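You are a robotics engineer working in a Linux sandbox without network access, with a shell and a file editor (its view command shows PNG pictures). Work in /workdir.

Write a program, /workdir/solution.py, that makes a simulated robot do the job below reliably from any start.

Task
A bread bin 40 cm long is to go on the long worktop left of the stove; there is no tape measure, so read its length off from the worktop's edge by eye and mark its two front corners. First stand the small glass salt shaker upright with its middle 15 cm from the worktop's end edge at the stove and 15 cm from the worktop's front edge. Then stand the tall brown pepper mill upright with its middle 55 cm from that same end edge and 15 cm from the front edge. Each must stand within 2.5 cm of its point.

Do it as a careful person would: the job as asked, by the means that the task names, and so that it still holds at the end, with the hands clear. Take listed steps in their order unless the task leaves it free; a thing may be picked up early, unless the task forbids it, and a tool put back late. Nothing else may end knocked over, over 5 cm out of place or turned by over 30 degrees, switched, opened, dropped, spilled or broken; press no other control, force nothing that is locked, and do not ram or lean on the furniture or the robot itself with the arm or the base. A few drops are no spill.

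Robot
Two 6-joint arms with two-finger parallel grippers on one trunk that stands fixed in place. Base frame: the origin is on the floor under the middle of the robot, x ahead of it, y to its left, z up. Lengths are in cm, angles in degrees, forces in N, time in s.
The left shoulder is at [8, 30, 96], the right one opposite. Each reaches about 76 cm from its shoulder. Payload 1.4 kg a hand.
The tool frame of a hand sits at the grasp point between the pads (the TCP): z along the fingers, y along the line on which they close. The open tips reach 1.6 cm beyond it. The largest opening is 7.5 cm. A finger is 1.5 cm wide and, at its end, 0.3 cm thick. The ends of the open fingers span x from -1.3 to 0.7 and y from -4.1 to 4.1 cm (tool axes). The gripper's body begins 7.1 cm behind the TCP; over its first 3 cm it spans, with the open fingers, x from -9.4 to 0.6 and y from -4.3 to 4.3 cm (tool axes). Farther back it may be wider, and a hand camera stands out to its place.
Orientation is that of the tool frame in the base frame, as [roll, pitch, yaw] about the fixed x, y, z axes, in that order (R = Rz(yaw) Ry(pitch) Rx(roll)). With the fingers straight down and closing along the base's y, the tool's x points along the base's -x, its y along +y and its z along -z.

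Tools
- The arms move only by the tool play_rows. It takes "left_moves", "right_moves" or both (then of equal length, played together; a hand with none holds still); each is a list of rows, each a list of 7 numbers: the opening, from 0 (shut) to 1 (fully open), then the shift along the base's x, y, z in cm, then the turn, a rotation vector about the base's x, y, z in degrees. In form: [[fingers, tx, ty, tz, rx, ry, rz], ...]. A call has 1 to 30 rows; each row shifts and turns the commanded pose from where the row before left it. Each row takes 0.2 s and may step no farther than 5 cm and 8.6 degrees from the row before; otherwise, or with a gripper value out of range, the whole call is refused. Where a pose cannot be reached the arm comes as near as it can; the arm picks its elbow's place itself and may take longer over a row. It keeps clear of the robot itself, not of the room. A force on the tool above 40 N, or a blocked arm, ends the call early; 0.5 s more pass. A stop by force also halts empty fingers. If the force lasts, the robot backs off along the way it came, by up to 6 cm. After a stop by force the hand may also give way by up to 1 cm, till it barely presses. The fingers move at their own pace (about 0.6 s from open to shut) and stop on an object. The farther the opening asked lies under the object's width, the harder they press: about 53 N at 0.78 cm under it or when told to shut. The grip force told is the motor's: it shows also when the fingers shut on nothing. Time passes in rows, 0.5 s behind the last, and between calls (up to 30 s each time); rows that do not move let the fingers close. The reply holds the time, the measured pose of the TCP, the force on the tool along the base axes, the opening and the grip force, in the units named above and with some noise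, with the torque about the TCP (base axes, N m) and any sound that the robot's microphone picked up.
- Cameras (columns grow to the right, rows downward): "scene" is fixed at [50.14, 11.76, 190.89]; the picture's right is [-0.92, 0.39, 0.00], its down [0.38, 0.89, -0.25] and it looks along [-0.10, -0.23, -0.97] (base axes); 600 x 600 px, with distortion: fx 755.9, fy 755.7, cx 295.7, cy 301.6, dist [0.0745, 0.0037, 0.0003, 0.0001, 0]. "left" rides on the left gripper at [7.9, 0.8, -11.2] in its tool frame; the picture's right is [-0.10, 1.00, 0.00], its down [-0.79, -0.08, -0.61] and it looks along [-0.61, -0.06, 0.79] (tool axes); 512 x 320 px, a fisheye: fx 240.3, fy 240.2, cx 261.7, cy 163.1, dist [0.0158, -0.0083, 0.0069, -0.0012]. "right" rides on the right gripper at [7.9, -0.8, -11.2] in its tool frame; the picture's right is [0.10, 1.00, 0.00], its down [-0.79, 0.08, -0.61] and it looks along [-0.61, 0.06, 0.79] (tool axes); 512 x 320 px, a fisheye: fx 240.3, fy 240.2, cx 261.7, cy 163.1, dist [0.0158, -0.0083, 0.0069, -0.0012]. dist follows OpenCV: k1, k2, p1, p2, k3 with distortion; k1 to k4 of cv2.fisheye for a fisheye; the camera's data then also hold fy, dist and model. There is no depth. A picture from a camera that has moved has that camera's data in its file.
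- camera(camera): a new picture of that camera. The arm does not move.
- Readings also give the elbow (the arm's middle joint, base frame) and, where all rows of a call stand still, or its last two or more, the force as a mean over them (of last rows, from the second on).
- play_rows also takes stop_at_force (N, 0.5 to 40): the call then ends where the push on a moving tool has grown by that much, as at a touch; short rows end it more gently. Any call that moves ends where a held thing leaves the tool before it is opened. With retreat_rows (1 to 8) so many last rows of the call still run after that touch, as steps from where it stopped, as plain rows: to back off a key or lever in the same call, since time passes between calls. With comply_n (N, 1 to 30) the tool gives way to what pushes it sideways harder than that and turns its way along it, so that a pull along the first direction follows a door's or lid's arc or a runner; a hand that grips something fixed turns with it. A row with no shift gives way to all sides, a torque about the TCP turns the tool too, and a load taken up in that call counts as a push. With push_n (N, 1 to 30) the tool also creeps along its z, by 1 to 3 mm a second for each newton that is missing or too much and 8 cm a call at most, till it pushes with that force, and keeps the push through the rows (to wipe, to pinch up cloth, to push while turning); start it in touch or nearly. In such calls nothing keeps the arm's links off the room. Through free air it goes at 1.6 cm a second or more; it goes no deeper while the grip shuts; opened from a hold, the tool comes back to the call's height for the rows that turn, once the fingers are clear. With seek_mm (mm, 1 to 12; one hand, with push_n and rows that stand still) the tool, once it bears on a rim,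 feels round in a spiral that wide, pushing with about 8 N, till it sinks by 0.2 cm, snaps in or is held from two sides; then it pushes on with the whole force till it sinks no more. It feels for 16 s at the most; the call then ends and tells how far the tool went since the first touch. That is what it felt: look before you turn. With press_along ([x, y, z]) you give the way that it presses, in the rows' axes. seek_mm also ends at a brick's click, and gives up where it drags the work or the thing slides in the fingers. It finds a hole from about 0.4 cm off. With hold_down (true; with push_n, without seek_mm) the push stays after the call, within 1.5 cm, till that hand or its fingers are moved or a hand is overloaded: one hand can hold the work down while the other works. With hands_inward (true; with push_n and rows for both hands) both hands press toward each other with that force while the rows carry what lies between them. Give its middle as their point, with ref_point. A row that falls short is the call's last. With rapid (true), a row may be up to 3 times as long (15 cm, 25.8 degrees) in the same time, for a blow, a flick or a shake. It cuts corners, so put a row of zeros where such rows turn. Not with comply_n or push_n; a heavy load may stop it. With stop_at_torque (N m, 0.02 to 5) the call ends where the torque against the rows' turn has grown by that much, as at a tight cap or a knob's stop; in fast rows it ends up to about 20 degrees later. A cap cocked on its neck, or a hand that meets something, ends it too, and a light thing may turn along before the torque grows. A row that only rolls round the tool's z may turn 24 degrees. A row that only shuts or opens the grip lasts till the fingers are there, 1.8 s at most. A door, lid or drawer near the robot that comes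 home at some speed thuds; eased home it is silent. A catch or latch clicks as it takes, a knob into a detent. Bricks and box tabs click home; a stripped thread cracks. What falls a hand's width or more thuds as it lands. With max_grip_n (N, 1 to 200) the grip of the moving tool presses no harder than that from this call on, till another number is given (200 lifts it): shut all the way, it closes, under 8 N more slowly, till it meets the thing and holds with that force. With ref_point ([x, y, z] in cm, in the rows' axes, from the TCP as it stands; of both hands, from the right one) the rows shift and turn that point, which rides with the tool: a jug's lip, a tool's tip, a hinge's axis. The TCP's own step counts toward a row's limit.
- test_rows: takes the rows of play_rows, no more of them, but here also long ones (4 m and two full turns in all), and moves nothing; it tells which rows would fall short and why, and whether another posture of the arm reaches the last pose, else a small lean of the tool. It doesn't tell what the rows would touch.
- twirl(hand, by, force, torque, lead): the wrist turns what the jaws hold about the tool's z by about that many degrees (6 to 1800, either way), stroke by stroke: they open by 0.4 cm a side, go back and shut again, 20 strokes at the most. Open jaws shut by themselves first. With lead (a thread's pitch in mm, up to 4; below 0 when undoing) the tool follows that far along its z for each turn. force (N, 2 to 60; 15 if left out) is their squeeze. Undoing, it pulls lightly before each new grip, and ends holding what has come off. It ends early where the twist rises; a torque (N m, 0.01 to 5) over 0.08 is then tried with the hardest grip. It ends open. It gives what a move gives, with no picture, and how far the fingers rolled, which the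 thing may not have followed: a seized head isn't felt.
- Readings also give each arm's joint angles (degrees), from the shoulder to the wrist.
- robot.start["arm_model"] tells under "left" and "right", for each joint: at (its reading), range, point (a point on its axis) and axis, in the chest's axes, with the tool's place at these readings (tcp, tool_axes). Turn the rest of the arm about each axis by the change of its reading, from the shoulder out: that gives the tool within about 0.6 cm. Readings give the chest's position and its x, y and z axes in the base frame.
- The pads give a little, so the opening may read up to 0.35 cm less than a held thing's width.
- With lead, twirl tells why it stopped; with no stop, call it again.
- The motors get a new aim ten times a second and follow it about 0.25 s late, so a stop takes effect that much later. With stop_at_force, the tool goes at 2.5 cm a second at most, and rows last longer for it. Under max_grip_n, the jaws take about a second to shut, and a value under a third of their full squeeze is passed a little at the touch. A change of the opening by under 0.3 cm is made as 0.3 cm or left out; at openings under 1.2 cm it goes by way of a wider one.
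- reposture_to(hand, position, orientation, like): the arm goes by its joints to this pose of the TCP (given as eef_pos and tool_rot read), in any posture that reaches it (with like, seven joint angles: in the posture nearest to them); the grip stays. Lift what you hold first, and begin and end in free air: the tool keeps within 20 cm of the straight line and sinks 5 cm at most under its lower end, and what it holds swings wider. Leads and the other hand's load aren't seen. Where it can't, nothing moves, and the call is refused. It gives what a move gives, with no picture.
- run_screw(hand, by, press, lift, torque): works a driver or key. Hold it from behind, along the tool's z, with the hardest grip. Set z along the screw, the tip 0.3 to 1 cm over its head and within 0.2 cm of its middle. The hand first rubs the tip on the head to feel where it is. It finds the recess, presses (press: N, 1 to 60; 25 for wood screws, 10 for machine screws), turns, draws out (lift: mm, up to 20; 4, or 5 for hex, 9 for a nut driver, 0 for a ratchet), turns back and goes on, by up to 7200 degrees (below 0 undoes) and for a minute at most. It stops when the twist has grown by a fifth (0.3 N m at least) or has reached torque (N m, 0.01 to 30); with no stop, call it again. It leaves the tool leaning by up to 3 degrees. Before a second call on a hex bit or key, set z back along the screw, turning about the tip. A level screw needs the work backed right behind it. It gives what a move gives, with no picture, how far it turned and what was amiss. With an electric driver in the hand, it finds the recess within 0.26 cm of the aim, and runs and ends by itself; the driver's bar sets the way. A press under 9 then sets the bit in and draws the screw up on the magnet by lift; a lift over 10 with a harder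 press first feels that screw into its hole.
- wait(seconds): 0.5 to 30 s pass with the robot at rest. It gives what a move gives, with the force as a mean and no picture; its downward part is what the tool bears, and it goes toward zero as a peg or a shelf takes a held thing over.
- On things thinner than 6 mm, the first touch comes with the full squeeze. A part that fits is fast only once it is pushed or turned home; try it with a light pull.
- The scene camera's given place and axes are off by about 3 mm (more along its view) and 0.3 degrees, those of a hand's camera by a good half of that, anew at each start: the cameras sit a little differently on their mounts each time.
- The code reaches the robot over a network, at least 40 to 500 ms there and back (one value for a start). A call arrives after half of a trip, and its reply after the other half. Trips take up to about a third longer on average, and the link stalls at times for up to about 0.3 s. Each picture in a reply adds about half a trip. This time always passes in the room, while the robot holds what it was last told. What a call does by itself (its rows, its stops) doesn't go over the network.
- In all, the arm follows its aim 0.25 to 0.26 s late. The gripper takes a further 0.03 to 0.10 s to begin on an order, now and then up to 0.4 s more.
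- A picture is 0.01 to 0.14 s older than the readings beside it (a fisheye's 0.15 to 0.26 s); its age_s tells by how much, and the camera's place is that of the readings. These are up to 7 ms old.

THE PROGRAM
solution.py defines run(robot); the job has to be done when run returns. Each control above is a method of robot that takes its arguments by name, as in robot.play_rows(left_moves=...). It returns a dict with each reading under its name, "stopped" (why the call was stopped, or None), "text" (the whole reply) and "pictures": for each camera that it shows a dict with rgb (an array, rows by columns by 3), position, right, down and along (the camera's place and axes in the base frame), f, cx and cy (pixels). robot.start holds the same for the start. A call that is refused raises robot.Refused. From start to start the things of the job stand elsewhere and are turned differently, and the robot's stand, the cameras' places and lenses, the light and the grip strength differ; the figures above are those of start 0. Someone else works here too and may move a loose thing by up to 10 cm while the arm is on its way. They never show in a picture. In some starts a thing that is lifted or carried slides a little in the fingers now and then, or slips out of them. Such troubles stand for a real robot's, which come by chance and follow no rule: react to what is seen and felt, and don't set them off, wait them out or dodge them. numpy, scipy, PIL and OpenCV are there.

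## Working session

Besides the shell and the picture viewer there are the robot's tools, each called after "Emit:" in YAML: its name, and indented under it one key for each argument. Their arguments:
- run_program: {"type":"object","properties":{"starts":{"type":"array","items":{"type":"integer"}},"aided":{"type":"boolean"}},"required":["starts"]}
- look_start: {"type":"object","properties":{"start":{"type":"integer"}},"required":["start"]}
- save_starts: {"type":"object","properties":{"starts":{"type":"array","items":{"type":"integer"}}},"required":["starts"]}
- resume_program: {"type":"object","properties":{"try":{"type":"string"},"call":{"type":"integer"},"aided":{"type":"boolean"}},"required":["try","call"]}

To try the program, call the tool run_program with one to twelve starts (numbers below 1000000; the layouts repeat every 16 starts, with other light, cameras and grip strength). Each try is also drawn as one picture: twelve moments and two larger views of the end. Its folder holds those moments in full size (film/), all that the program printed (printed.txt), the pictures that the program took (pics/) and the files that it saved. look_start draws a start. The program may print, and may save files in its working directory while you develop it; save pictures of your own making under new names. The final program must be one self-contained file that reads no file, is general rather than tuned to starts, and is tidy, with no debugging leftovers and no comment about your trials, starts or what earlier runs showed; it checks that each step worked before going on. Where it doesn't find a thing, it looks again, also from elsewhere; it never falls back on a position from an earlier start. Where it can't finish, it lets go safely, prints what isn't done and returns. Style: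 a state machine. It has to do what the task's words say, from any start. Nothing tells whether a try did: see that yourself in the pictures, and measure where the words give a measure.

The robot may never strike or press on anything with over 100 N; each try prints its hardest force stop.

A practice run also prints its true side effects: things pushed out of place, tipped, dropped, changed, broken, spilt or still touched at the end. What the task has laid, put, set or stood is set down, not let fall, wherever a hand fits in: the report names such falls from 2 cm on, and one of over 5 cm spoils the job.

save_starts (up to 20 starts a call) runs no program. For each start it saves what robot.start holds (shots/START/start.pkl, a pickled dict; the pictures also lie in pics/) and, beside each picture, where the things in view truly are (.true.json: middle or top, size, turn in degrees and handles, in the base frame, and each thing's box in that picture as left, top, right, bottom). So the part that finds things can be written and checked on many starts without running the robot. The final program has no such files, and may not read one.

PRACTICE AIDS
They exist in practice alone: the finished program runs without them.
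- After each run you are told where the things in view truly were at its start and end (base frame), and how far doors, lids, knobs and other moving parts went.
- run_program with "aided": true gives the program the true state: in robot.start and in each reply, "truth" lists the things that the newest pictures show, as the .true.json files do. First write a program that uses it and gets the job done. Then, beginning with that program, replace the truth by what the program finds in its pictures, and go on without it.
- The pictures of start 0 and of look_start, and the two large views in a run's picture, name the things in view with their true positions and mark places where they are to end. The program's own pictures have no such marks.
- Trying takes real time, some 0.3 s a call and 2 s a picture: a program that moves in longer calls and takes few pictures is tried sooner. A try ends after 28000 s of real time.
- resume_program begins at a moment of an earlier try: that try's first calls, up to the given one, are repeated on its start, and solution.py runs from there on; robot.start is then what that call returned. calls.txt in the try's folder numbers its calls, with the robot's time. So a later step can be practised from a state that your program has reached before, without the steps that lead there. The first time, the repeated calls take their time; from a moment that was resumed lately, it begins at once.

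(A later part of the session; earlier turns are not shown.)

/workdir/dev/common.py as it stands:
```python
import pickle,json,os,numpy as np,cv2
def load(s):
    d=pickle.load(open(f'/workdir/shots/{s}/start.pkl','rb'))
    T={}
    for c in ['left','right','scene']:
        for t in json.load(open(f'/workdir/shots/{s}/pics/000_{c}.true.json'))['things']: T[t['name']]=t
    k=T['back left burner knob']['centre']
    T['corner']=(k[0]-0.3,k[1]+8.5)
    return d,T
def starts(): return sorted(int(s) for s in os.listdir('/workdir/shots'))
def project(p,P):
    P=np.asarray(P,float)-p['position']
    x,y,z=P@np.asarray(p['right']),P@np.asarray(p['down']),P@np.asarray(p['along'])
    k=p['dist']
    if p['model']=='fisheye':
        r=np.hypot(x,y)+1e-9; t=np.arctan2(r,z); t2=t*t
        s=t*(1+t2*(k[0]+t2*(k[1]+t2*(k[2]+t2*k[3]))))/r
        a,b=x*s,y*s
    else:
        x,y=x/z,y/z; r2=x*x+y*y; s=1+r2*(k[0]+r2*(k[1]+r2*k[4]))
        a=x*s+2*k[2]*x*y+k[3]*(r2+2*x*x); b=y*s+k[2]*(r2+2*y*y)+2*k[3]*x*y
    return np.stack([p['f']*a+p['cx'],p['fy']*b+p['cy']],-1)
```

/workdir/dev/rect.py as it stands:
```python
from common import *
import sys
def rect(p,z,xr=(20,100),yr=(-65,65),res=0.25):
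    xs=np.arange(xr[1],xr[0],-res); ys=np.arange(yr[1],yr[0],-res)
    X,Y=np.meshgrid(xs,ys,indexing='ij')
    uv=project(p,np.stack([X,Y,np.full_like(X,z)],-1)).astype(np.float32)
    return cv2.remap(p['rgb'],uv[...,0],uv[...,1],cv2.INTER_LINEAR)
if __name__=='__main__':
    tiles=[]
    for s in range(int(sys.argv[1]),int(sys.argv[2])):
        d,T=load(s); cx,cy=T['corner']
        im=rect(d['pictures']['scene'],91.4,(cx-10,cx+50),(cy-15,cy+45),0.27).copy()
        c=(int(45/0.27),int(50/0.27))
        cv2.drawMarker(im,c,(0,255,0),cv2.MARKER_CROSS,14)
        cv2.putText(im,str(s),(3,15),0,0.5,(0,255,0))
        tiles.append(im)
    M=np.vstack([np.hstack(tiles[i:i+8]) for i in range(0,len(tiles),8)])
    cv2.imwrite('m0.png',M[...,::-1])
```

View /workdir/dev/m0.png

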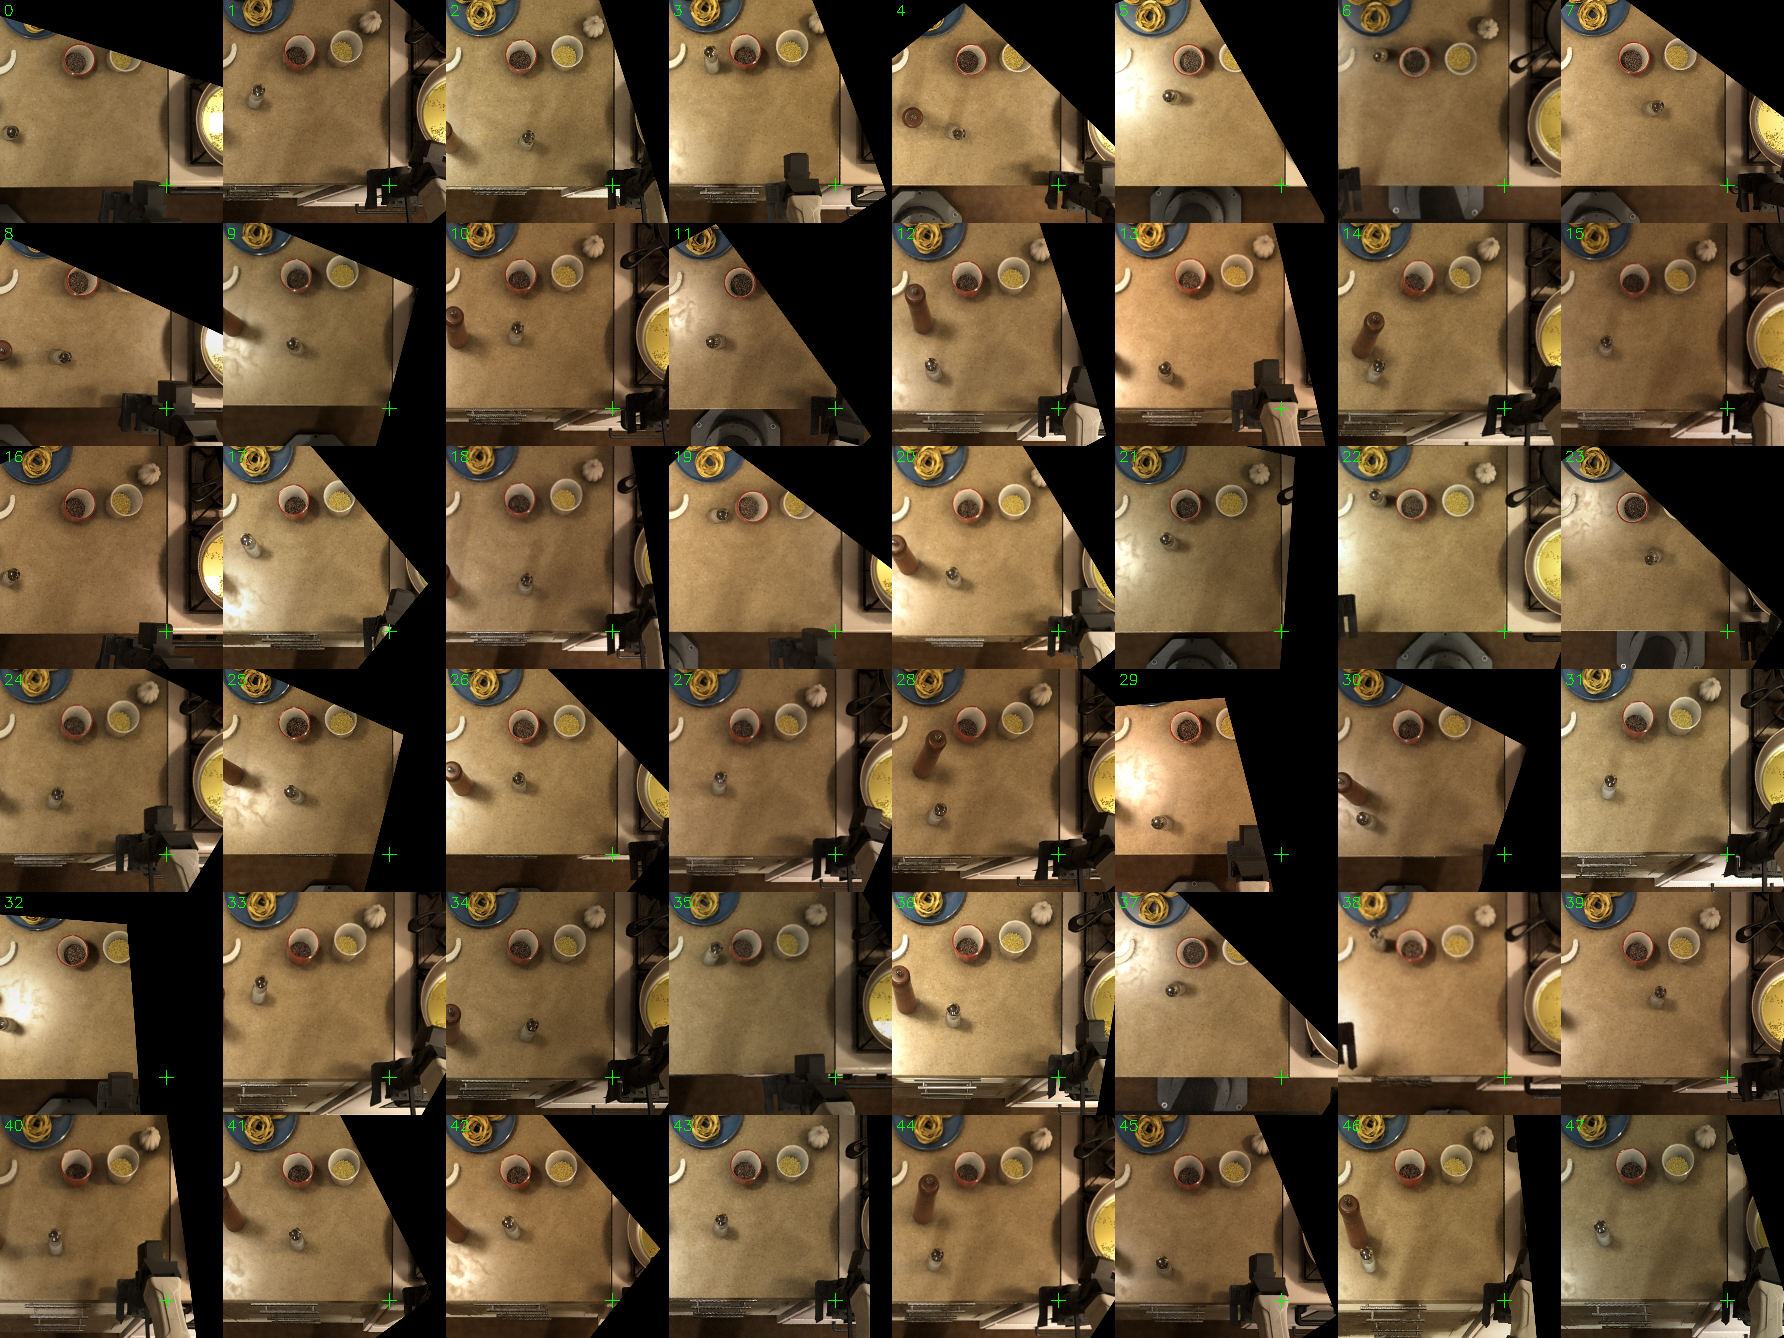

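```bash
cd /workdir; cat > solution.py <<'E'
import numpy as np, pickle
from scipy.spatial.transform import Rotation as Rot
TOP=91.4
def frame(head,dip):
    h,d=np.radians([head,dip])
    z=np.array([np.cos(d)*np.cos(h),np.cos(d)*np.sin(h),-np.sin(d)]); y=np.array([-np.sin(h),np.cos(h),0])
    return np.stack([np.cross(y,z),y,z],1)
LOG=[]
class A:
    def __init__(s,robot,side):
        s.r=robot;s.side=side;s.upd(robot.start);s.cp=s.p.copy();s.cR=s.R.copy();s.g=1.
        s.base=np.array([6,30 if side=='left' else -30.])
    def upd(s,r):
        s.last=r;s.p=np.array(r[s.side+'_eef_pos']);s.R=Rot.from_euler('xyz',r[s.side+'_tool_rot'],degrees=True).as_matrix()
    def go(s,p,R=None,step=3.,tag='',g=None,hold=0,**kw):
        if g is not None: s.g=g
        R=s.cR if R is None else R
        p=np.array(p,float);d=p-s.cp;w=Rot.from_matrix(R@s.cR.T).as_rotvec(degrees=True)
        n=int(max(1,np.ceil(np.linalg.norm(d)/step),np.ceil(np.linalg.norm(w)/7)))
        rows=[[s.g,*(d/n),*(w/n)]]*n+[[s.g,0,0,0,0,0,0]]*hold
        rows=[[float(v) for v in r] for r in rows]
        for i in range(0,len(rows),30):
            r=s.r.play_rows(**{s.side+'_moves':rows[i:i+30]},**kw)
        s.cp=p;s.cR=R;s.upd(r);LOG.append((tag,r))
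        print(tag,s.side,'t',r['t'],'cmd',p.round(2),'err',(s.p-p).round(2),'rot',Rot.from_matrix(s.R@R.T).as_rotvec(degrees=True).round(1),'F',r[s.side+'_contact_force'],'w',r[s.side+'_width'],r[s.side+'_grip_force'],r['stopped'],list(r.get('pictures',{})))
        return r
    def head(s,p): return np.degrees(np.arctan2(p[1]-s.base[1],p[0]-s.base[0]))
def snap(robot,c,tag):
    r=robot.camera(camera=c);LOG.append((tag,r));return r
def run(robot):
    T={t['name']:t for t in robot.start['truth']}
    print(list(T))
    k=T['back left burner knob']['centre'];cx,cy=k[0]-.3,k[1]+8.5
    L,Rr=A(robot,'left'),A(robot,'right')
    def park(a):
        sg=1 if a.side=='left' else -1
        a.go([24,sg*38,110],frame(sg*24,60),tag='park')
    for a in (L,Rr):
        r=a.go([a.cp[0],a.cp[1],103],tag='up'); park(a)
    print(r['text'])
    r=snap(robot,'scene','parked');print(r['text'])
    for dx,dy,z,dip in [(-8,0,108,75),(0,0,108,75)]:
        p=[cx+dx,cy+dy+3,z]
        Rr.go(p,frame(0,dip),tag='edge',hold=2);snap(robot,'right','edge')
    for a,name,goal,h,dip in [(Rr,'salt shaker',(cx+15,cy+15),5,35),(L,'pepper mill',(cx+15,cy+55),11,30)]:
        o=np.array([*T[name]['centre'][:2],TOP+h]);hd=a.head(o);R=frame(hd,dip);u=frame(hd,0)[:,2]
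        a.go(o-14*u+[0,0,10],R,tag='far',hold=2);snap(robot,a.side,'far');snap(robot,'scene','far')
        a.go(o-7*u+[0,0,2],tag='pre',hold=2);snap(robot,a.side,'pre');snap(robot,'scene','pre')
        a.go(a.cp,tag='still',hold=2)
        a.go(a.cp+(o-7*u+[0,0,2]-a.p),tag='corr',hold=1)
        a.go(o+(a.cp-a.p),tag='in',step=1.5,hold=1);snap(robot,a.side,'in');snap(robot,'scene','in')
        a.go(a.cp,g=0,tag='close',hold=5);snap(robot,a.side,'closed')
        z0=a.p[2]
        a.go(a.cp+[0,0,4],tag='lift',step=1.5,hold=1);snap(robot,a.side,'lift')
        g=np.array([*goal,a.cp[2]])
        a.go(g,frame(a.head(g),dip),tag='carry',step=2,hold=1);snap(robot,a.side,'carry');snap(robot,'scene','carry')
        for i in range(12):
            a.go(a.cp+[0,0,-.5],tag='down %.2f'%(a.p[2]-z0),hold=2)
        snap(robot,a.side,'down')
        a.go(a.cp,g=1,tag='open',hold=4);snap(robot,a.side,'open')
        a.go(a.cp-8*a.cR[:,2],tag='back',step=2,hold=1);snap(robot,a.side,'back')
        a.go(a.cp+[0,0,8],tag='up');park(a)
        r=snap(robot,'scene','end')
        print([(t['name'],t['centre']) for t in r['truth'] if t['name']==name],goal)
    pickle.dump(LOG,open('log.pkl','wb'))
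E
```

```text
(no output)
```

Emit:
run_program:
  starts: [0]
  aided: true

```text
start 0: the program ran to its end; ended at 111 s after 85 calls; force stops 0; side effects: none; picture: runs/005_start0/film.png
truly, at the start (base frame, cm): salt shaker middle [54.7, -0.2, 95.8], turned 176.0 degrees; pepper mill middle [63.3, 8.3, 100.4], turned -48.0 degrees; back left burner knob middle [40.3, -51.5, 83.8], turned to 0.0 degrees (shut 0.0, open 165.0); front left burner knob middle [40.3, -61.5, 83.8], turned to 0.0 degrees (shut 0.0, open 165.0); burner grate middle [57.2, -60.0, 92.2], turned -90.0 degrees; right base cupboard door middle [45.9, 37.1, 51.5], turned to 0.0 degrees (shut 0.0, open 108.0); frying pan middle [52.9, -69.2, 97.8], turned -118.0 degrees; garlic dish middle [74.5, -30.0, 93.7], turned -90.0 degrees; top drawer middle [70.2, -12.9, 78.5], slid to 0.0 (shut 0.0, open 57.5)
truly, at the end (base frame, cm): salt shaker middle [54.3, -27.3, 95.8], turned 150.0 degrees; worktop top [77.0, 26.6, 91.4], turned -90.0 degrees; pepper mill middle [55.1, 11.4, 100.4], turned -48.0 degrees; back left burner knob middle [40.3, -51.5, 83.8], turned to 0.0 degrees (shut 0.0, open 165.0); front left burner knob middle [40.3, -61.5, 83.8], turned to 0.0 degrees (shut 0.0, open 165.0); frying pan middle [52.9, -69.2, 97.8], turned -118.0 degrees; burner grate middle [57.2, -60.0, 92.2], turned -90.0 degrees
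truly, parts that move: back left burner knob turns from 0 (shut) to 165 (open) degrees: 0 at the start, 0 to 0 on the way, 0 at the end; front left burner knob turns from 0 (shut) to 165 (open) degrees: 0 at the start, 0 to 0 on the way, 0 at the end; right base cupboard door turns from 0 (shut) to 108 (open) degrees: 0 at the start, 0 to 0 on the way, 0 at the end; top drawer slides from 0 (shut) to 575 (open) mm: 0 at the start, 0 to 0 on the way, 0 at the end; second drawer slides from 0 (shut) to 575 (open) mm: 0 at the start, 0 to 0 on the way, 0 at the end
 t 78.0 cmd [ 63.31   7.95 101.94] err [0.18 0.22 0.28] rot [-0.  -0.4  0.3] F [-5.1, 2.8, 0.0] w 4.5 52.6 None []
lift left t 80.1 cmd [ 63.31   7.95 105.94] err [-0.34  0.46 -1.78] rot [1.1 2.8 0.2] F [-5.3, 2.3, -3.8] w 4.5 52.4 None []
carry left t 82.6 cmd [ 55.    12.   105.94] err [-0.47  0.17 -2.13] rot [1.3 3.8 0.1] F [3.0, -2.1, -0.7] w 4.5 51.9 None []
down 1.59 left t 84.8 cmd [ 55.    12.   105.44] err [-0.52  0.14 -2.12] rot [ 1.4  3.9 -0. ] F [4.6, -1.9, -1.0] w 4.5 52.8 None []
down 1.10 left t 86.3 cmd [ 55.    12.   104.94] err [-0.52  0.15 -1.99] rot [ 1.3  3.8 -0. ] F [3.0, -1.4, -0.7] w 4.5 52.7 None []
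down 0.73 left t 87.7 cmd [ 55.    12.   104.44] err [-0.5   0.19 -1.91] rot [1.3 3.6 0.1] F [3.9, -1.4, -0.2] w 4.5 52.8 None []
down 0.31 left t 89.1 cmd [ 55.    12.   103.94] err [-0.35  0.14 -1.51] rot [1.  2.8 0.1] F [3.4, -1.0, 0.3] w 4.5 52.4 None []
down 0.21 left t 90.7 cmd [ 55.    12.   103.44] err [-0.26  0.08 -1.05] rot [ 0.7  2.2 -0. ] F [3.3, -0.1, 0.0] w 4.5 52.4 None []
down 0.17 left t 92.1 cmd [ 55.    12.   102.94] err [-0.13 -0.03 -0.66] rot [ 0.5  1.4 -0. ] F [4.2, -0.6, 1.6] w 4.5 52.9 None []
down 0.06 left t 93.5 cmd [ 55.    12.   102.44] err [ 0.06 -0.11 -0.21] rot [ 0.2  0.6 -0. ] F [4.2, -2.0, 2.0] w 4.5 52.3 None []
down 0.01 left t 95.0 cmd [ 55.    12.   101.94] err [ 0.17 -0.1   0.23] rot [-0.2 -0.2 -0.1] F [2.4, -0.9, 3.3] w 4.5 52.8 None []
down -0.05 left t 96.4 cmd [ 55.    12.   101.44] err [ 0.36 -0.16  0.67] rot [-0.5 -1.  -0. ] F [1.9, -1.2, 3.8] w 4.5 52.7 None []
down -0.11 left t 97.8 cmd [ 55.    12.   100.94] err [ 0.37 -0.14  1.14] rot [-0.7 -1.6 -0. ] F [4.0, -1.6, 3.8] w 4.5 51.4 None []
down -0.14 left t 99.2 cmd [ 55.    12.   100.44] err [ 0.53 -0.15  1.59] rot [-0.9 -2.3 -0. ] F [2.5, -2.0, 4.7] w 4.5 51.7 None []
down -0.19 left t 100.6 cmd [55.   12.   99.94] err [ 0.66 -0.16  2.07] rot [-1.2 -3.   0.1] F [1.4, -0.6, 4.6] w 4.5 51.7 None []
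open left t 103.1 cmd [55.   12.   99.94] err [ 0.46 -0.14  1.41] rot [-0.9 -2.3  0.1] F [-0.2, 0.6, 2.3] w 7.5 0.1 None []
back left t 105.7 cmd [ 48.5   14.39 103.94] err [ 0.47 -0.1   0.15] rot [-0.2 -0.5  0.1] F [3.4, -1.1, 0.6] w 7.5 0.0 None []
up left t 107.6 cmd [ 48.5   14.39 111.94] err [-0.02 -0.02  0.15] rot [-0.2 -0.4 -0. ] F [-5.2, 2.4, -4.6] w 7.5 0.1 None []
park left t 110.8 cmd [ 24.  38. 110.] err [ 0.22  0.09 -0.21] rot [-0.2  0.1  0.3] F [2.2, -2.3, -1.9] w 7.5 0.0 None []
[('pepper mill', [55.1, 11.4, 100.4])] (55.0, 12.0)
```

```bash
cd /workdir; ls runs/005_start0 runs/005_start0/pics | head -20; cut -c1-190 runs/005_start0/printed.txt | grep -v '^left_\|^right_' | head -58
```

```text
runs/005_start0:
calls.txt
film
film.png
log.pkl
pics
printed.txt
solution.py

runs/005_start0/pics:
000_left.json
000_left.png
000_right.json
000_right.png
000_scene.json
000_scene.png
006_scene.json
006_scene.png
008_right.json
008_right.png
['salt shaker', 'pepper mill', 'back left burner knob', 'front left burner knob', 'burner grate', 'right base cupboard door', 'frying pan', 'garlic dish', 'top drawer']
up left t 1.7 cmd [ 30.3   30.11 103.  ] err [-0.2  -0.06 -0.2 ] rot [0.  0.3 0.1] F [-5.0, 0.4, -4.2] w 7.5 0.1 None []
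park left t 3.7 cmd [ 24.  38. 110.] err [-0.08 -0.1   0.09] rot [0.1 0.4 0.2] F [0.4, 0.5, 0.8] w 7.5 0.0 None []
up right t 5.6 cmd [ 30.31 -30.02 103.  ] err [-0.18 -0.06  0.09] rot [ 0.  -0.3  0. ] F [-5.3, -0.3, -3.2] w 7.5 0.1 None []
park right t 7.6 cmd [ 24. -38. 110.] err [-0.07 -0.21 -0.06] rot [-0.1  0.5 -0.4] F [1.8, 1.8, 2.4] w 7.5 0.0 None []
t: 5.6
right joints allow a turn about the tool's z of: [110.0, -110.0]
chest position: [0.0, 0.01, 96.0]
chest axes: [[1.0, 0.0, 0.0], [0.0, 1.0, 0.0], [0.0, 0.0, 1.0]]
taken
edge right t 10.4 cmd [ 32. -40. 108.] err [-0.17 -0.09 -0.1 ] rot [-0.1  0.  -0.6] F [-2.1, -1.0, -0.8] w 7.5 0.0 None []
edge right t 12.3 cmd [ 40. -40. 108.] err [-1.28  0.13  0.08] rot [ 0.3 -0.3  0.2] F [-5.0, 0.5, -4.7] w 7.5 0.0 None []
far right t 16.1 cmd [ 42.76  -7.51 106.4 ] err [-0.85 -0.01  0.35] rot [ 0.4 -0.1  0.2] F [-0.3, -0.3, 1.0] w 7.5 0.0 None []
pre right t 19.1 cmd [48.73 -3.85 98.4 ] err [-1.01  0.06  0.28] rot [ 0.4 -0.1 -0. ] F [-0.3, 0.7, 1.5] w 7.5 0.2 None []
still right t 21.4 cmd [48.73 -3.85 98.4 ] err [-1.01  0.06  0.27] rot [ 0.4 -0.1 -0. ] F [-0.9, 0.6, 2.1] w 7.5 0.1 None []
corr right t 22.7 cmd [49.74 -3.92 98.13] err [-1.41 -0.26 -0.54] rot [-0.4  0.8 -0.3] F [-4.1, -2.1, -1.2] w 7.5 0.0 None []
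in right t 24.9 cmd [5.611e+01 6.000e-02 9.694e+01] err [-1.04 -0.    0.08] rot [ 0.4 -0.4 -0.3] F [-4.6, -3.0, -1.3] w 7.5 0.1 None []
close right t 28.2 cmd [5.611e+01 6.000e-02 9.694e+01] err [-0.87 -0.05  0.25] rot [ 0.1 -0.7 -0.3] F [-2.4, 0.3, 1.3] w 3.25 52.3 None []
lift right t 30.3 cmd [5.6110e+01 6.0000e-02 1.0094e+02] err [-1.24 -0.31 -1.89] rot [-1.3  1.5 -0.2] F [-1.7, -1.6, -3.5] w 3.25 52.2 None []
carry right t 34.8 cmd [ 55.   -28.   100.94] err [-1.28  0.03 -1.5 ] rot [-0.3  2.2 -0.3] F [2.0, 0.2, -0.8] w 3.25 52.5 None []
down 2.25 right t 37.1 cmd [ 55.   -28.   100.44] err [-1.32  0.05 -1.29] rot [-0.3  2.  -0.3] F [3.5, -0.3, -0.6] w 3.25 52.8 None []
down 1.96 right t 38.5 cmd [ 55.   -28.    99.94] err [-1.38  0.04 -1.12] rot [-0.3  2.  -0.3] F [2.4, 0.7, 0.5] w 3.25 52.3 None []
down 1.63 right t 40.0 cmd [ 55.   -28.    99.44] err [-1.37  0.   -0.92] rot [-0.2  1.7 -0.4] F [2.5, 0.3, -0.2] w 3.25 52.4 None []
down 1.33 right t 41.3 cmd [ 55.   -28.    98.94] err [-1.34  0.   -0.67] rot [-0.2  1.4 -0.4] F [0.7, 1.7, 0.7] w 3.25 52.3 None []
down 1.08 right t 42.8 cmd [ 55.   -28.    98.44] err [-1.4   0.04 -0.56] rot [-0.2  1.3 -0.3] F [-0.2, 0.9, 0.5] w 3.25 52.4 None []
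down 0.69 right t 44.2 cmd [ 55.   -28.    97.94] err [-1.42  0.04 -0.35] rot [-0.2  1.1 -0.3] F [0.1, -0.1, 0.8] w 3.25 52.0 None []
down 0.40 right t 45.6 cmd [ 55.   -28.    97.44] err [-1.35  0.03 -0.49] rot [-0.2  1.2 -0.4] F [0.1, -0.4, 0.8] w 3.25 52.0 None []
down -0.24 right t 47.0 cmd [ 55.   -28.    96.94] err [-1.23  0.06 -0.09] rot [-0.2  0.5 -0.3] F [0.6, 0.1, 2.2] w 3.25 52.2 None []
down -0.34 right t 48.5 cmd [ 55.   -28.    96.44] err [-0.9   0.09  0.36] rot [-0.2 -0.5 -0.3] F [-0.3, 0.6, 1.8] w 3.25 52.3 None []
down -0.39 right t 49.9 cmd [ 55.   -28.    95.94] err [-0.65  0.08  0.83] rot [-0.1 -1.4 -0.4] F [-0.5, 0.3, 3.2] w 3.25 52.5 None []
down -0.42 right t 51.3 cmd [ 55.   -28.    95.44] err [-0.49  0.06  1.32] rot [-0.1 -2.1 -0.4] F [-0.9, 0.8, 4.7] w 3.25 52.2 None []
down -0.43 right t 52.8 cmd [ 55.   -28.    94.94] err [-0.25  0.1   1.77] rot [ 0.  -3.1 -0.3] F [0.4, 0.2, 4.2] w 3.25 52.1 None []
open right t 55.3 cmd [ 55.   -28.    94.94] err [-0.66  0.06  0.73] rot [-0.  -1.6 -0.3] F [-2.4, -0.6, 1.5] w 7.5 0.0 None []
back right t 57.5 cmd [ 48.45 -28.27  99.53] err [-0.57  0.03 -0.03] rot [-0.1 -0.7 -0.3] F [4.0, -0.1, 0.3] w 7.5 0.0 None []
up right t 59.4 cmd [ 48.45 -28.27 107.53] err [-0.9  -0.07 -0.53] rot [-0.1  0.1 -0.3] F [-2.6, 0.2, -4.0] w 7.5 0.1 None []
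park right t 62.0 cmd [ 24. -38. 110.] err [-0.83  0.16 -0.43] rot [-0.2  0.1 -0.6] F [0.8, 0.3, -0.7] w 7.5 0.1 None []
[('salt shaker', [54.3, -27.3, 95.8])] (55.0, -28.0)
far left t 66.3 cmd [ 50.21  13.26 112.4 ] err [-0.22  0.4  -0.35] rot [-0.1  0.7  0.5] F [-3.6, 1.5, -2.5] w 7.5 0.1 None []
pre left t 69.4 cmd [ 56.75  10.78 104.4 ] err [-0.05  0.25  0.25] rot [-0.3 -0.1  0.5] F [-0.8, 1.0, 1.5] w 7.5 0.0 None []
still left t 71.6 cmd [ 56.75  10.78 104.4 ] err [-0.05  0.25  0.24] rot [-0.3 -0.1  0.4] F [-0.9, -0.1, 1.5] w 7.5 0.0 None []
corr left t 72.8 cmd [ 56.81  10.53 104.16] err [-0.01  0.35  0.46] rot [-0.4 -0.3  0.4] F [-0.8, 0.9, 0.5] w 7.5 0.0 None []
in left t 74.9 cmd [ 63.31   7.95 101.94] err [0.06 0.18 0.15] rot [-0.4 -0.3  0.2] F [-9.0, 3.9, -3.3] w 7.5 0.1 None []
close left t 78.0 cmd [ 63.31   7.95 101.94] err [0.18 0.22 0.28] rot [-0.  -0.4  0.3] F [-5.1, 2.8, 0.0] w 4.5 52.6 None []
lift left t 80.1 cmd [ 63.31   7.95 105.94] err [-0.34  0.46 -1.78] rot [1.1 2.8 0.2] F [-5.3, 2.3, -3.8] w 4.5 52.4 None []
carry left t 82.6 cmd [ 55.    12.   105.94] err [-0.47  0.17 -2.13] rot [1.3 3.8 0.1] F [3.0, -2.1, -0.7] w 4.5 51.9 None []
down 1.59 left t 84.8 cmd [ 55.    12.   105.44] err [-0.52  0.14 -2.12] rot [ 1.4  3.9 -0. ] F [4.6, -1.9, -1.0] w 4.5 52.8 None []
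down 1.10 left t 86.3 cmd [ 55.    12.   104.94] err [-0.52  0.15 -1.99] rot [ 1.3  3.8 -0. ] F [3.0, -1.4, -0.7] w 4.5 52.7 None []
down 0.73 left t 87.7 cmd [ 55.    12.   104.44] err [-0.5   0.19 -1.91] rot [1.3 3.6 0.1] F [3.9, -1.4, -0.2] w 4.5 52.8 None []
down 0.31 left t 89.1 cmd [ 55.    12.   103.94] err [-0.35  0.14 -1.51] rot [1.  2.8 0.1] F [3.4, -1.0, 0.3] w 4.5 52.4 None []
down 0.21 left t 90.7 cmd [ 55.    12.   103.44] err [-0.26  0.08 -1.05] rot [ 0.7  2.2 -0. ] F [3.3, -0.1, 0.0] w 4.5 52.4 None []
down 0.17 left t 92.1 cmd [ 55.    12.   102.94] err [-0.13 -0.03 -0.66] rot [ 0.5  1.4 -0. ] F [4.2, -0.6, 1.6] w 4.5 52.9 None []
down 0.06 left t 93.5 cmd [ 55.    12.   102.44] err [ 0.06 -0.11 -0.21] rot [ 0.2  0.6 -0. ] F [4.2, -2.0, 2.0] w 4.5 52.3 None []
down 0.01 left t 95.0 cmd [ 55.    12.   101.94] err [ 0.17 -0.1   0.23] rot [-0.2 -0.2 -0.1] F [2.4, -0.9, 3.3] w 4.5 52.8 None []
down -0.05 left t 96.4 cmd [ 55.    12.   101.44] err [ 0.36 -0.16  0.67] rot [-0.5 -1.  -0. ] F [1.9, -1.2, 3.8] w 4.5 52.7 None []
down -0.11 left t 97.8 cmd [ 55.    12.   100.94] err [ 0.37 -0.14  1.14] rot [-0.7 -1.6 -0. ] F [4.0, -1.6, 3.8] w 4.5 51.4 None []
down -0.14 left t 99.2 cmd [ 55.    12.   100.44] err [ 0.53 -0.15  1.59] rot [-0.9 -2.3 -0. ] F [2.5, -2.0, 4.7] w 4.5 51.7 None []
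down -0.19 left t 100.6 cmd [55.   12.   99.94] err [ 0.66 -0.16  2.07] rot [-1.2 -3.   0.1] F [1.4, -0.6, 4.6] w 4.5 51.7 None []
open left t 103.1 cmd [55.   12.   99.94] err [ 0.46 -0.14  1.41] rot [-0.9 -2.3  0.1] F [-0.2, 0.6, 2.3] w 7.5 0.1 None []
```

View /workdir/runs/005_start0/film.png

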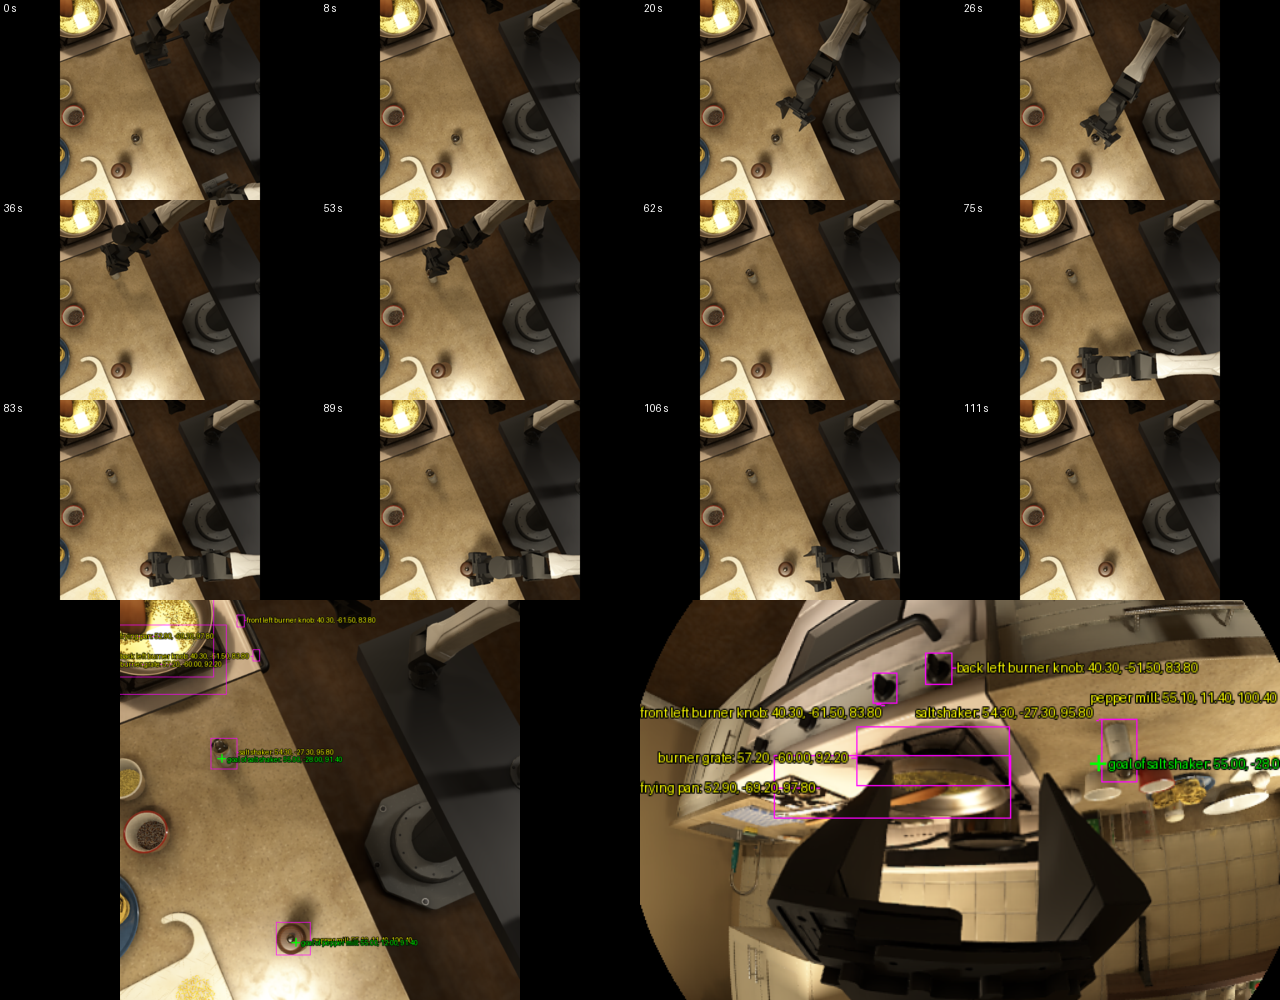

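```bash
cd /workdir/dev; cat > showlog.py <<'E'
from common import *
import sys
L=pickle.load(open(sys.argv[1]+'/log.pkl','rb'))
T0={}
tiles=[]
want=sys.argv[2].split(',')
for tag,r in L:
    for t in r.get('truth',[]): T0[t['name']]=t
    for c,p in r.get('pictures',{}).items():
        if c=='scene' or tag not in want: continue
        im=p['rgb'].copy()
        k=T0['back left burner knob']['centre'];cx,cy=k[0]-.3,k[1]+8.5
        for P in [[(cx,y,91.4) for y in np.arange(cy,cy+80,1)],[(x,cy,91.4) for x in np.arange(cx,cx+60,1)]]:
            for u in project(p,P): cv2.circle(im,(int(u[0]),int(u[1])),0,(0,255,0),-1)
        for n in ['salt shaker','pepper mill']:
            t=T0[n];a=np.linspace(0,6.28,24)
            for z in t['foot_top_z']:
                P=np.stack([t['centre'][0]+t['size'][0]/2*np.cos(a),t['centre'][1]+t['size'][0]/2*np.sin(a),a*0+z],1)
                for u in project(p,P): cv2.circle(im,(int(u[0]),int(u[1])),0,(0,255,255),-1)
        im=im[::-1,::-1].copy()
        cv2.putText(im,c+' '+tag,(3,15),0,0.5,(0,255,0));tiles.append(im)
while len(tiles)%3: tiles.append(tiles[0]*0)
cv2.imwrite('m0.png',np.vstack([np.hstack(tiles[i:i+3]) for i in range(0,len(tiles),3)])[...,::-1])
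E
python3 showlog.py ../runs/005_start0 edge,far,pre,in,closed,carry
```

```text
(no output)
```

View /workdir/dev/m0.png

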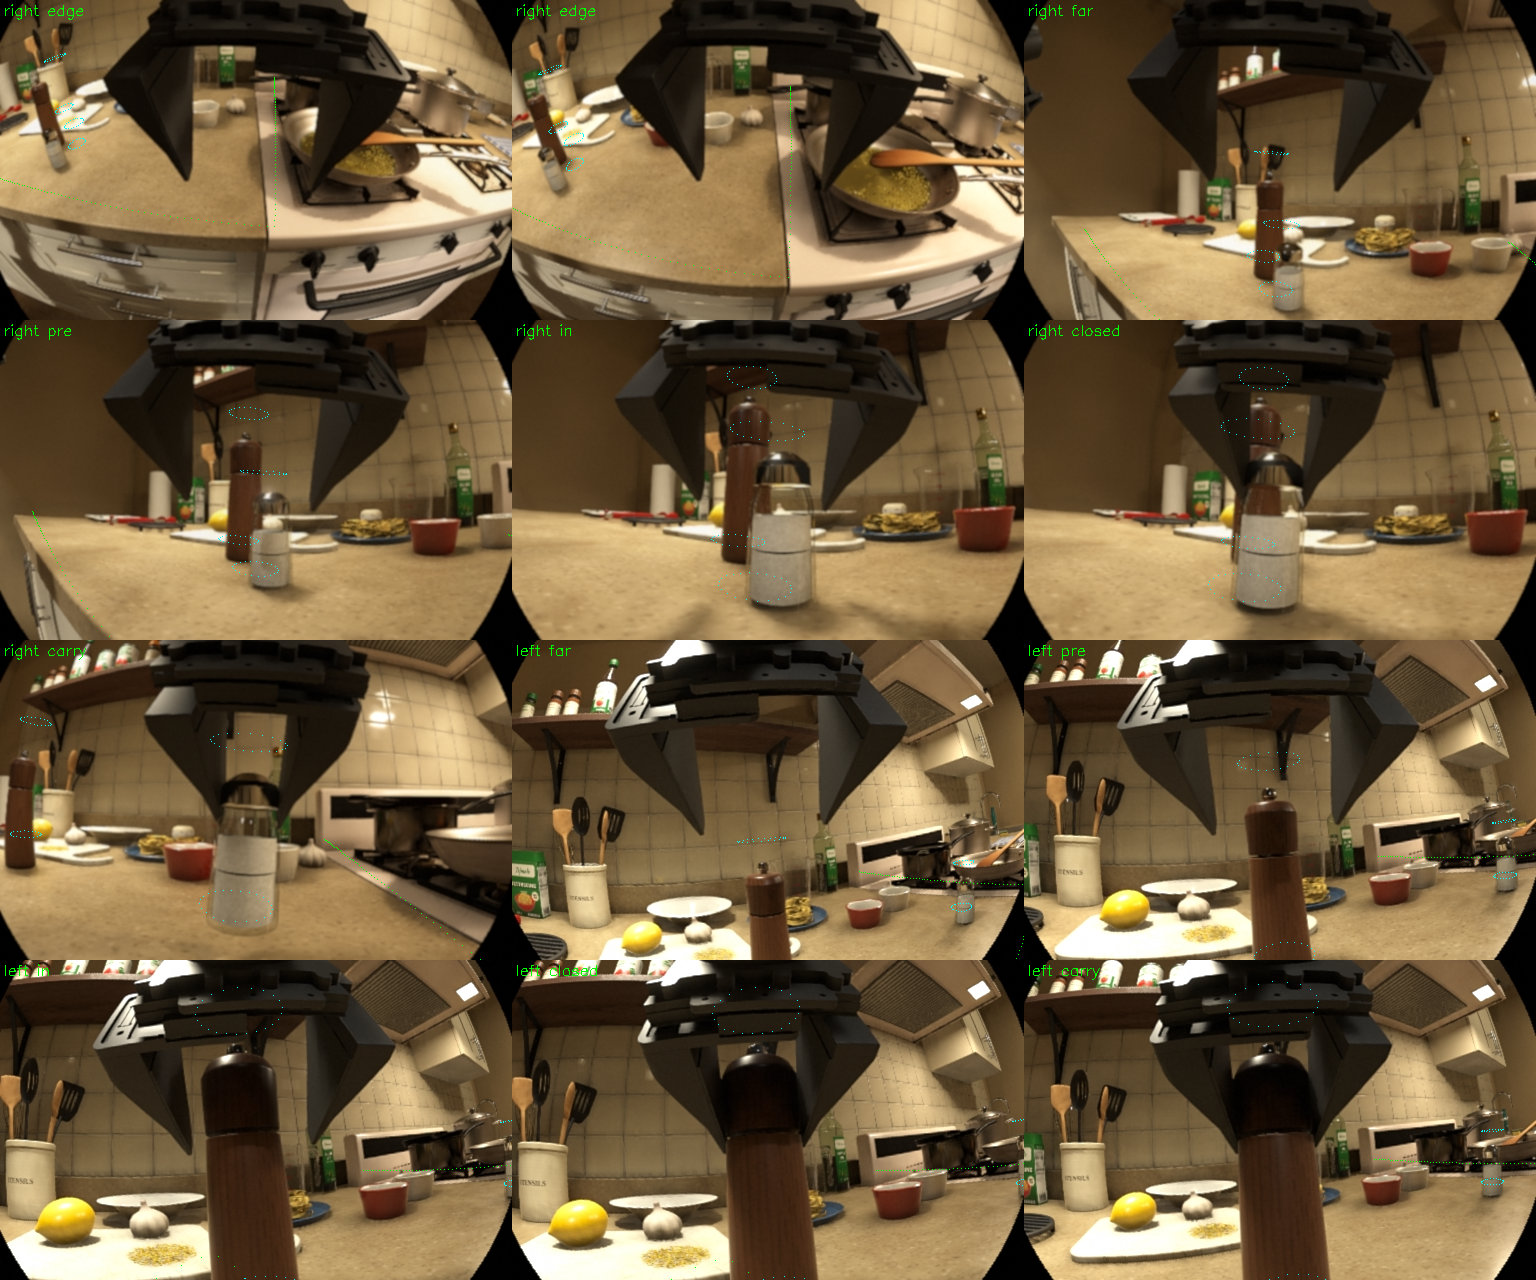

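```bash
cd /workdir/dev; cat > prof.py <<'E'
from common import *
from rect import rect
import numpy as np
res=.05
E=[];F=[]
for s in starts():
    d,T=load(s); cx,cy=T['corner']; p=d['pictures']['scene']
    im=rect(p,91.4,(cx+8,cx+28),(cy-4,cy+4),res).astype(float).mean(2)
    ok=(im>0).all(1)
    if ok.sum()>80:
        pr=np.median(im[ok],0); i=np.argmin(pr[40:130])+40; E.append((s,4-i*res,p['position'][1]-cy,pr[i]/pr[:30].mean(),pr[-30:].mean()/pr[:30].mean()))
    im=rect(p,91.4,(cx-4,cx+4),(cy+20,cy+50),res).astype(float).mean(2)
    pr=np.median(im,1); g=np.diff(cv2.GaussianBlur(pr[:,None],(1,0),0,sigmaY=2)[:,0]); i=np.argmin(g[40:120])+40; F.append((s,4-(i+.5)*res,p['position'][0]-cx))
E=np.array(E);F=np.array(F)
print(len(E),'end',np.median(E[:,1]),E[:,1].std(),np.percentile(E[:,3],[0,10,50,90,100]),np.percentile(E[:,4],[0,10,50,90,100]))
print('front',np.median(F[:,1]),F[:,1].std(), np.median(F[F[:,2]>0,1]),np.median(F[F[:,2]<0,1]))
print(sorted(set(starts())-set(E[:,0].astype(int))))
tiles=[]
for s in [0,1,6,10,12,15,16,22]:
    d,T=load(s); cx,cy=T['corner']; p=d['pictures']['scene']
    a=rect(p,91.4,(cx+8,cx+18),(cy-5,cy+5),res).copy(); a[:30,100]=(0,255,0)
    b=rect(p,91.4,(cx-5,cx+5),(cy+28,cy+38),res).copy(); b[100,:30]=(0,255,0)
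    tiles.append(np.vstack([a[:200,:200],b[:200,:200]]))
cv2.imwrite('m0.png',np.hstack(tiles)[...,::-1])
E
python3 prof.py
```

```text
71 end -0.35000000000000053 0.4941434432544932 [0.09869541 0.17036173 0.22541653 0.2916361  0.40424981] [0.49795803 0.5838628  0.72517117 0.89593351 1.10529564]
front -0.25000000000000044 0.6482379964179823 0.04999999999999982 -0.5250000000000004
[5, 11, 21, 25, 29, 32, 69, 73, 76]
```

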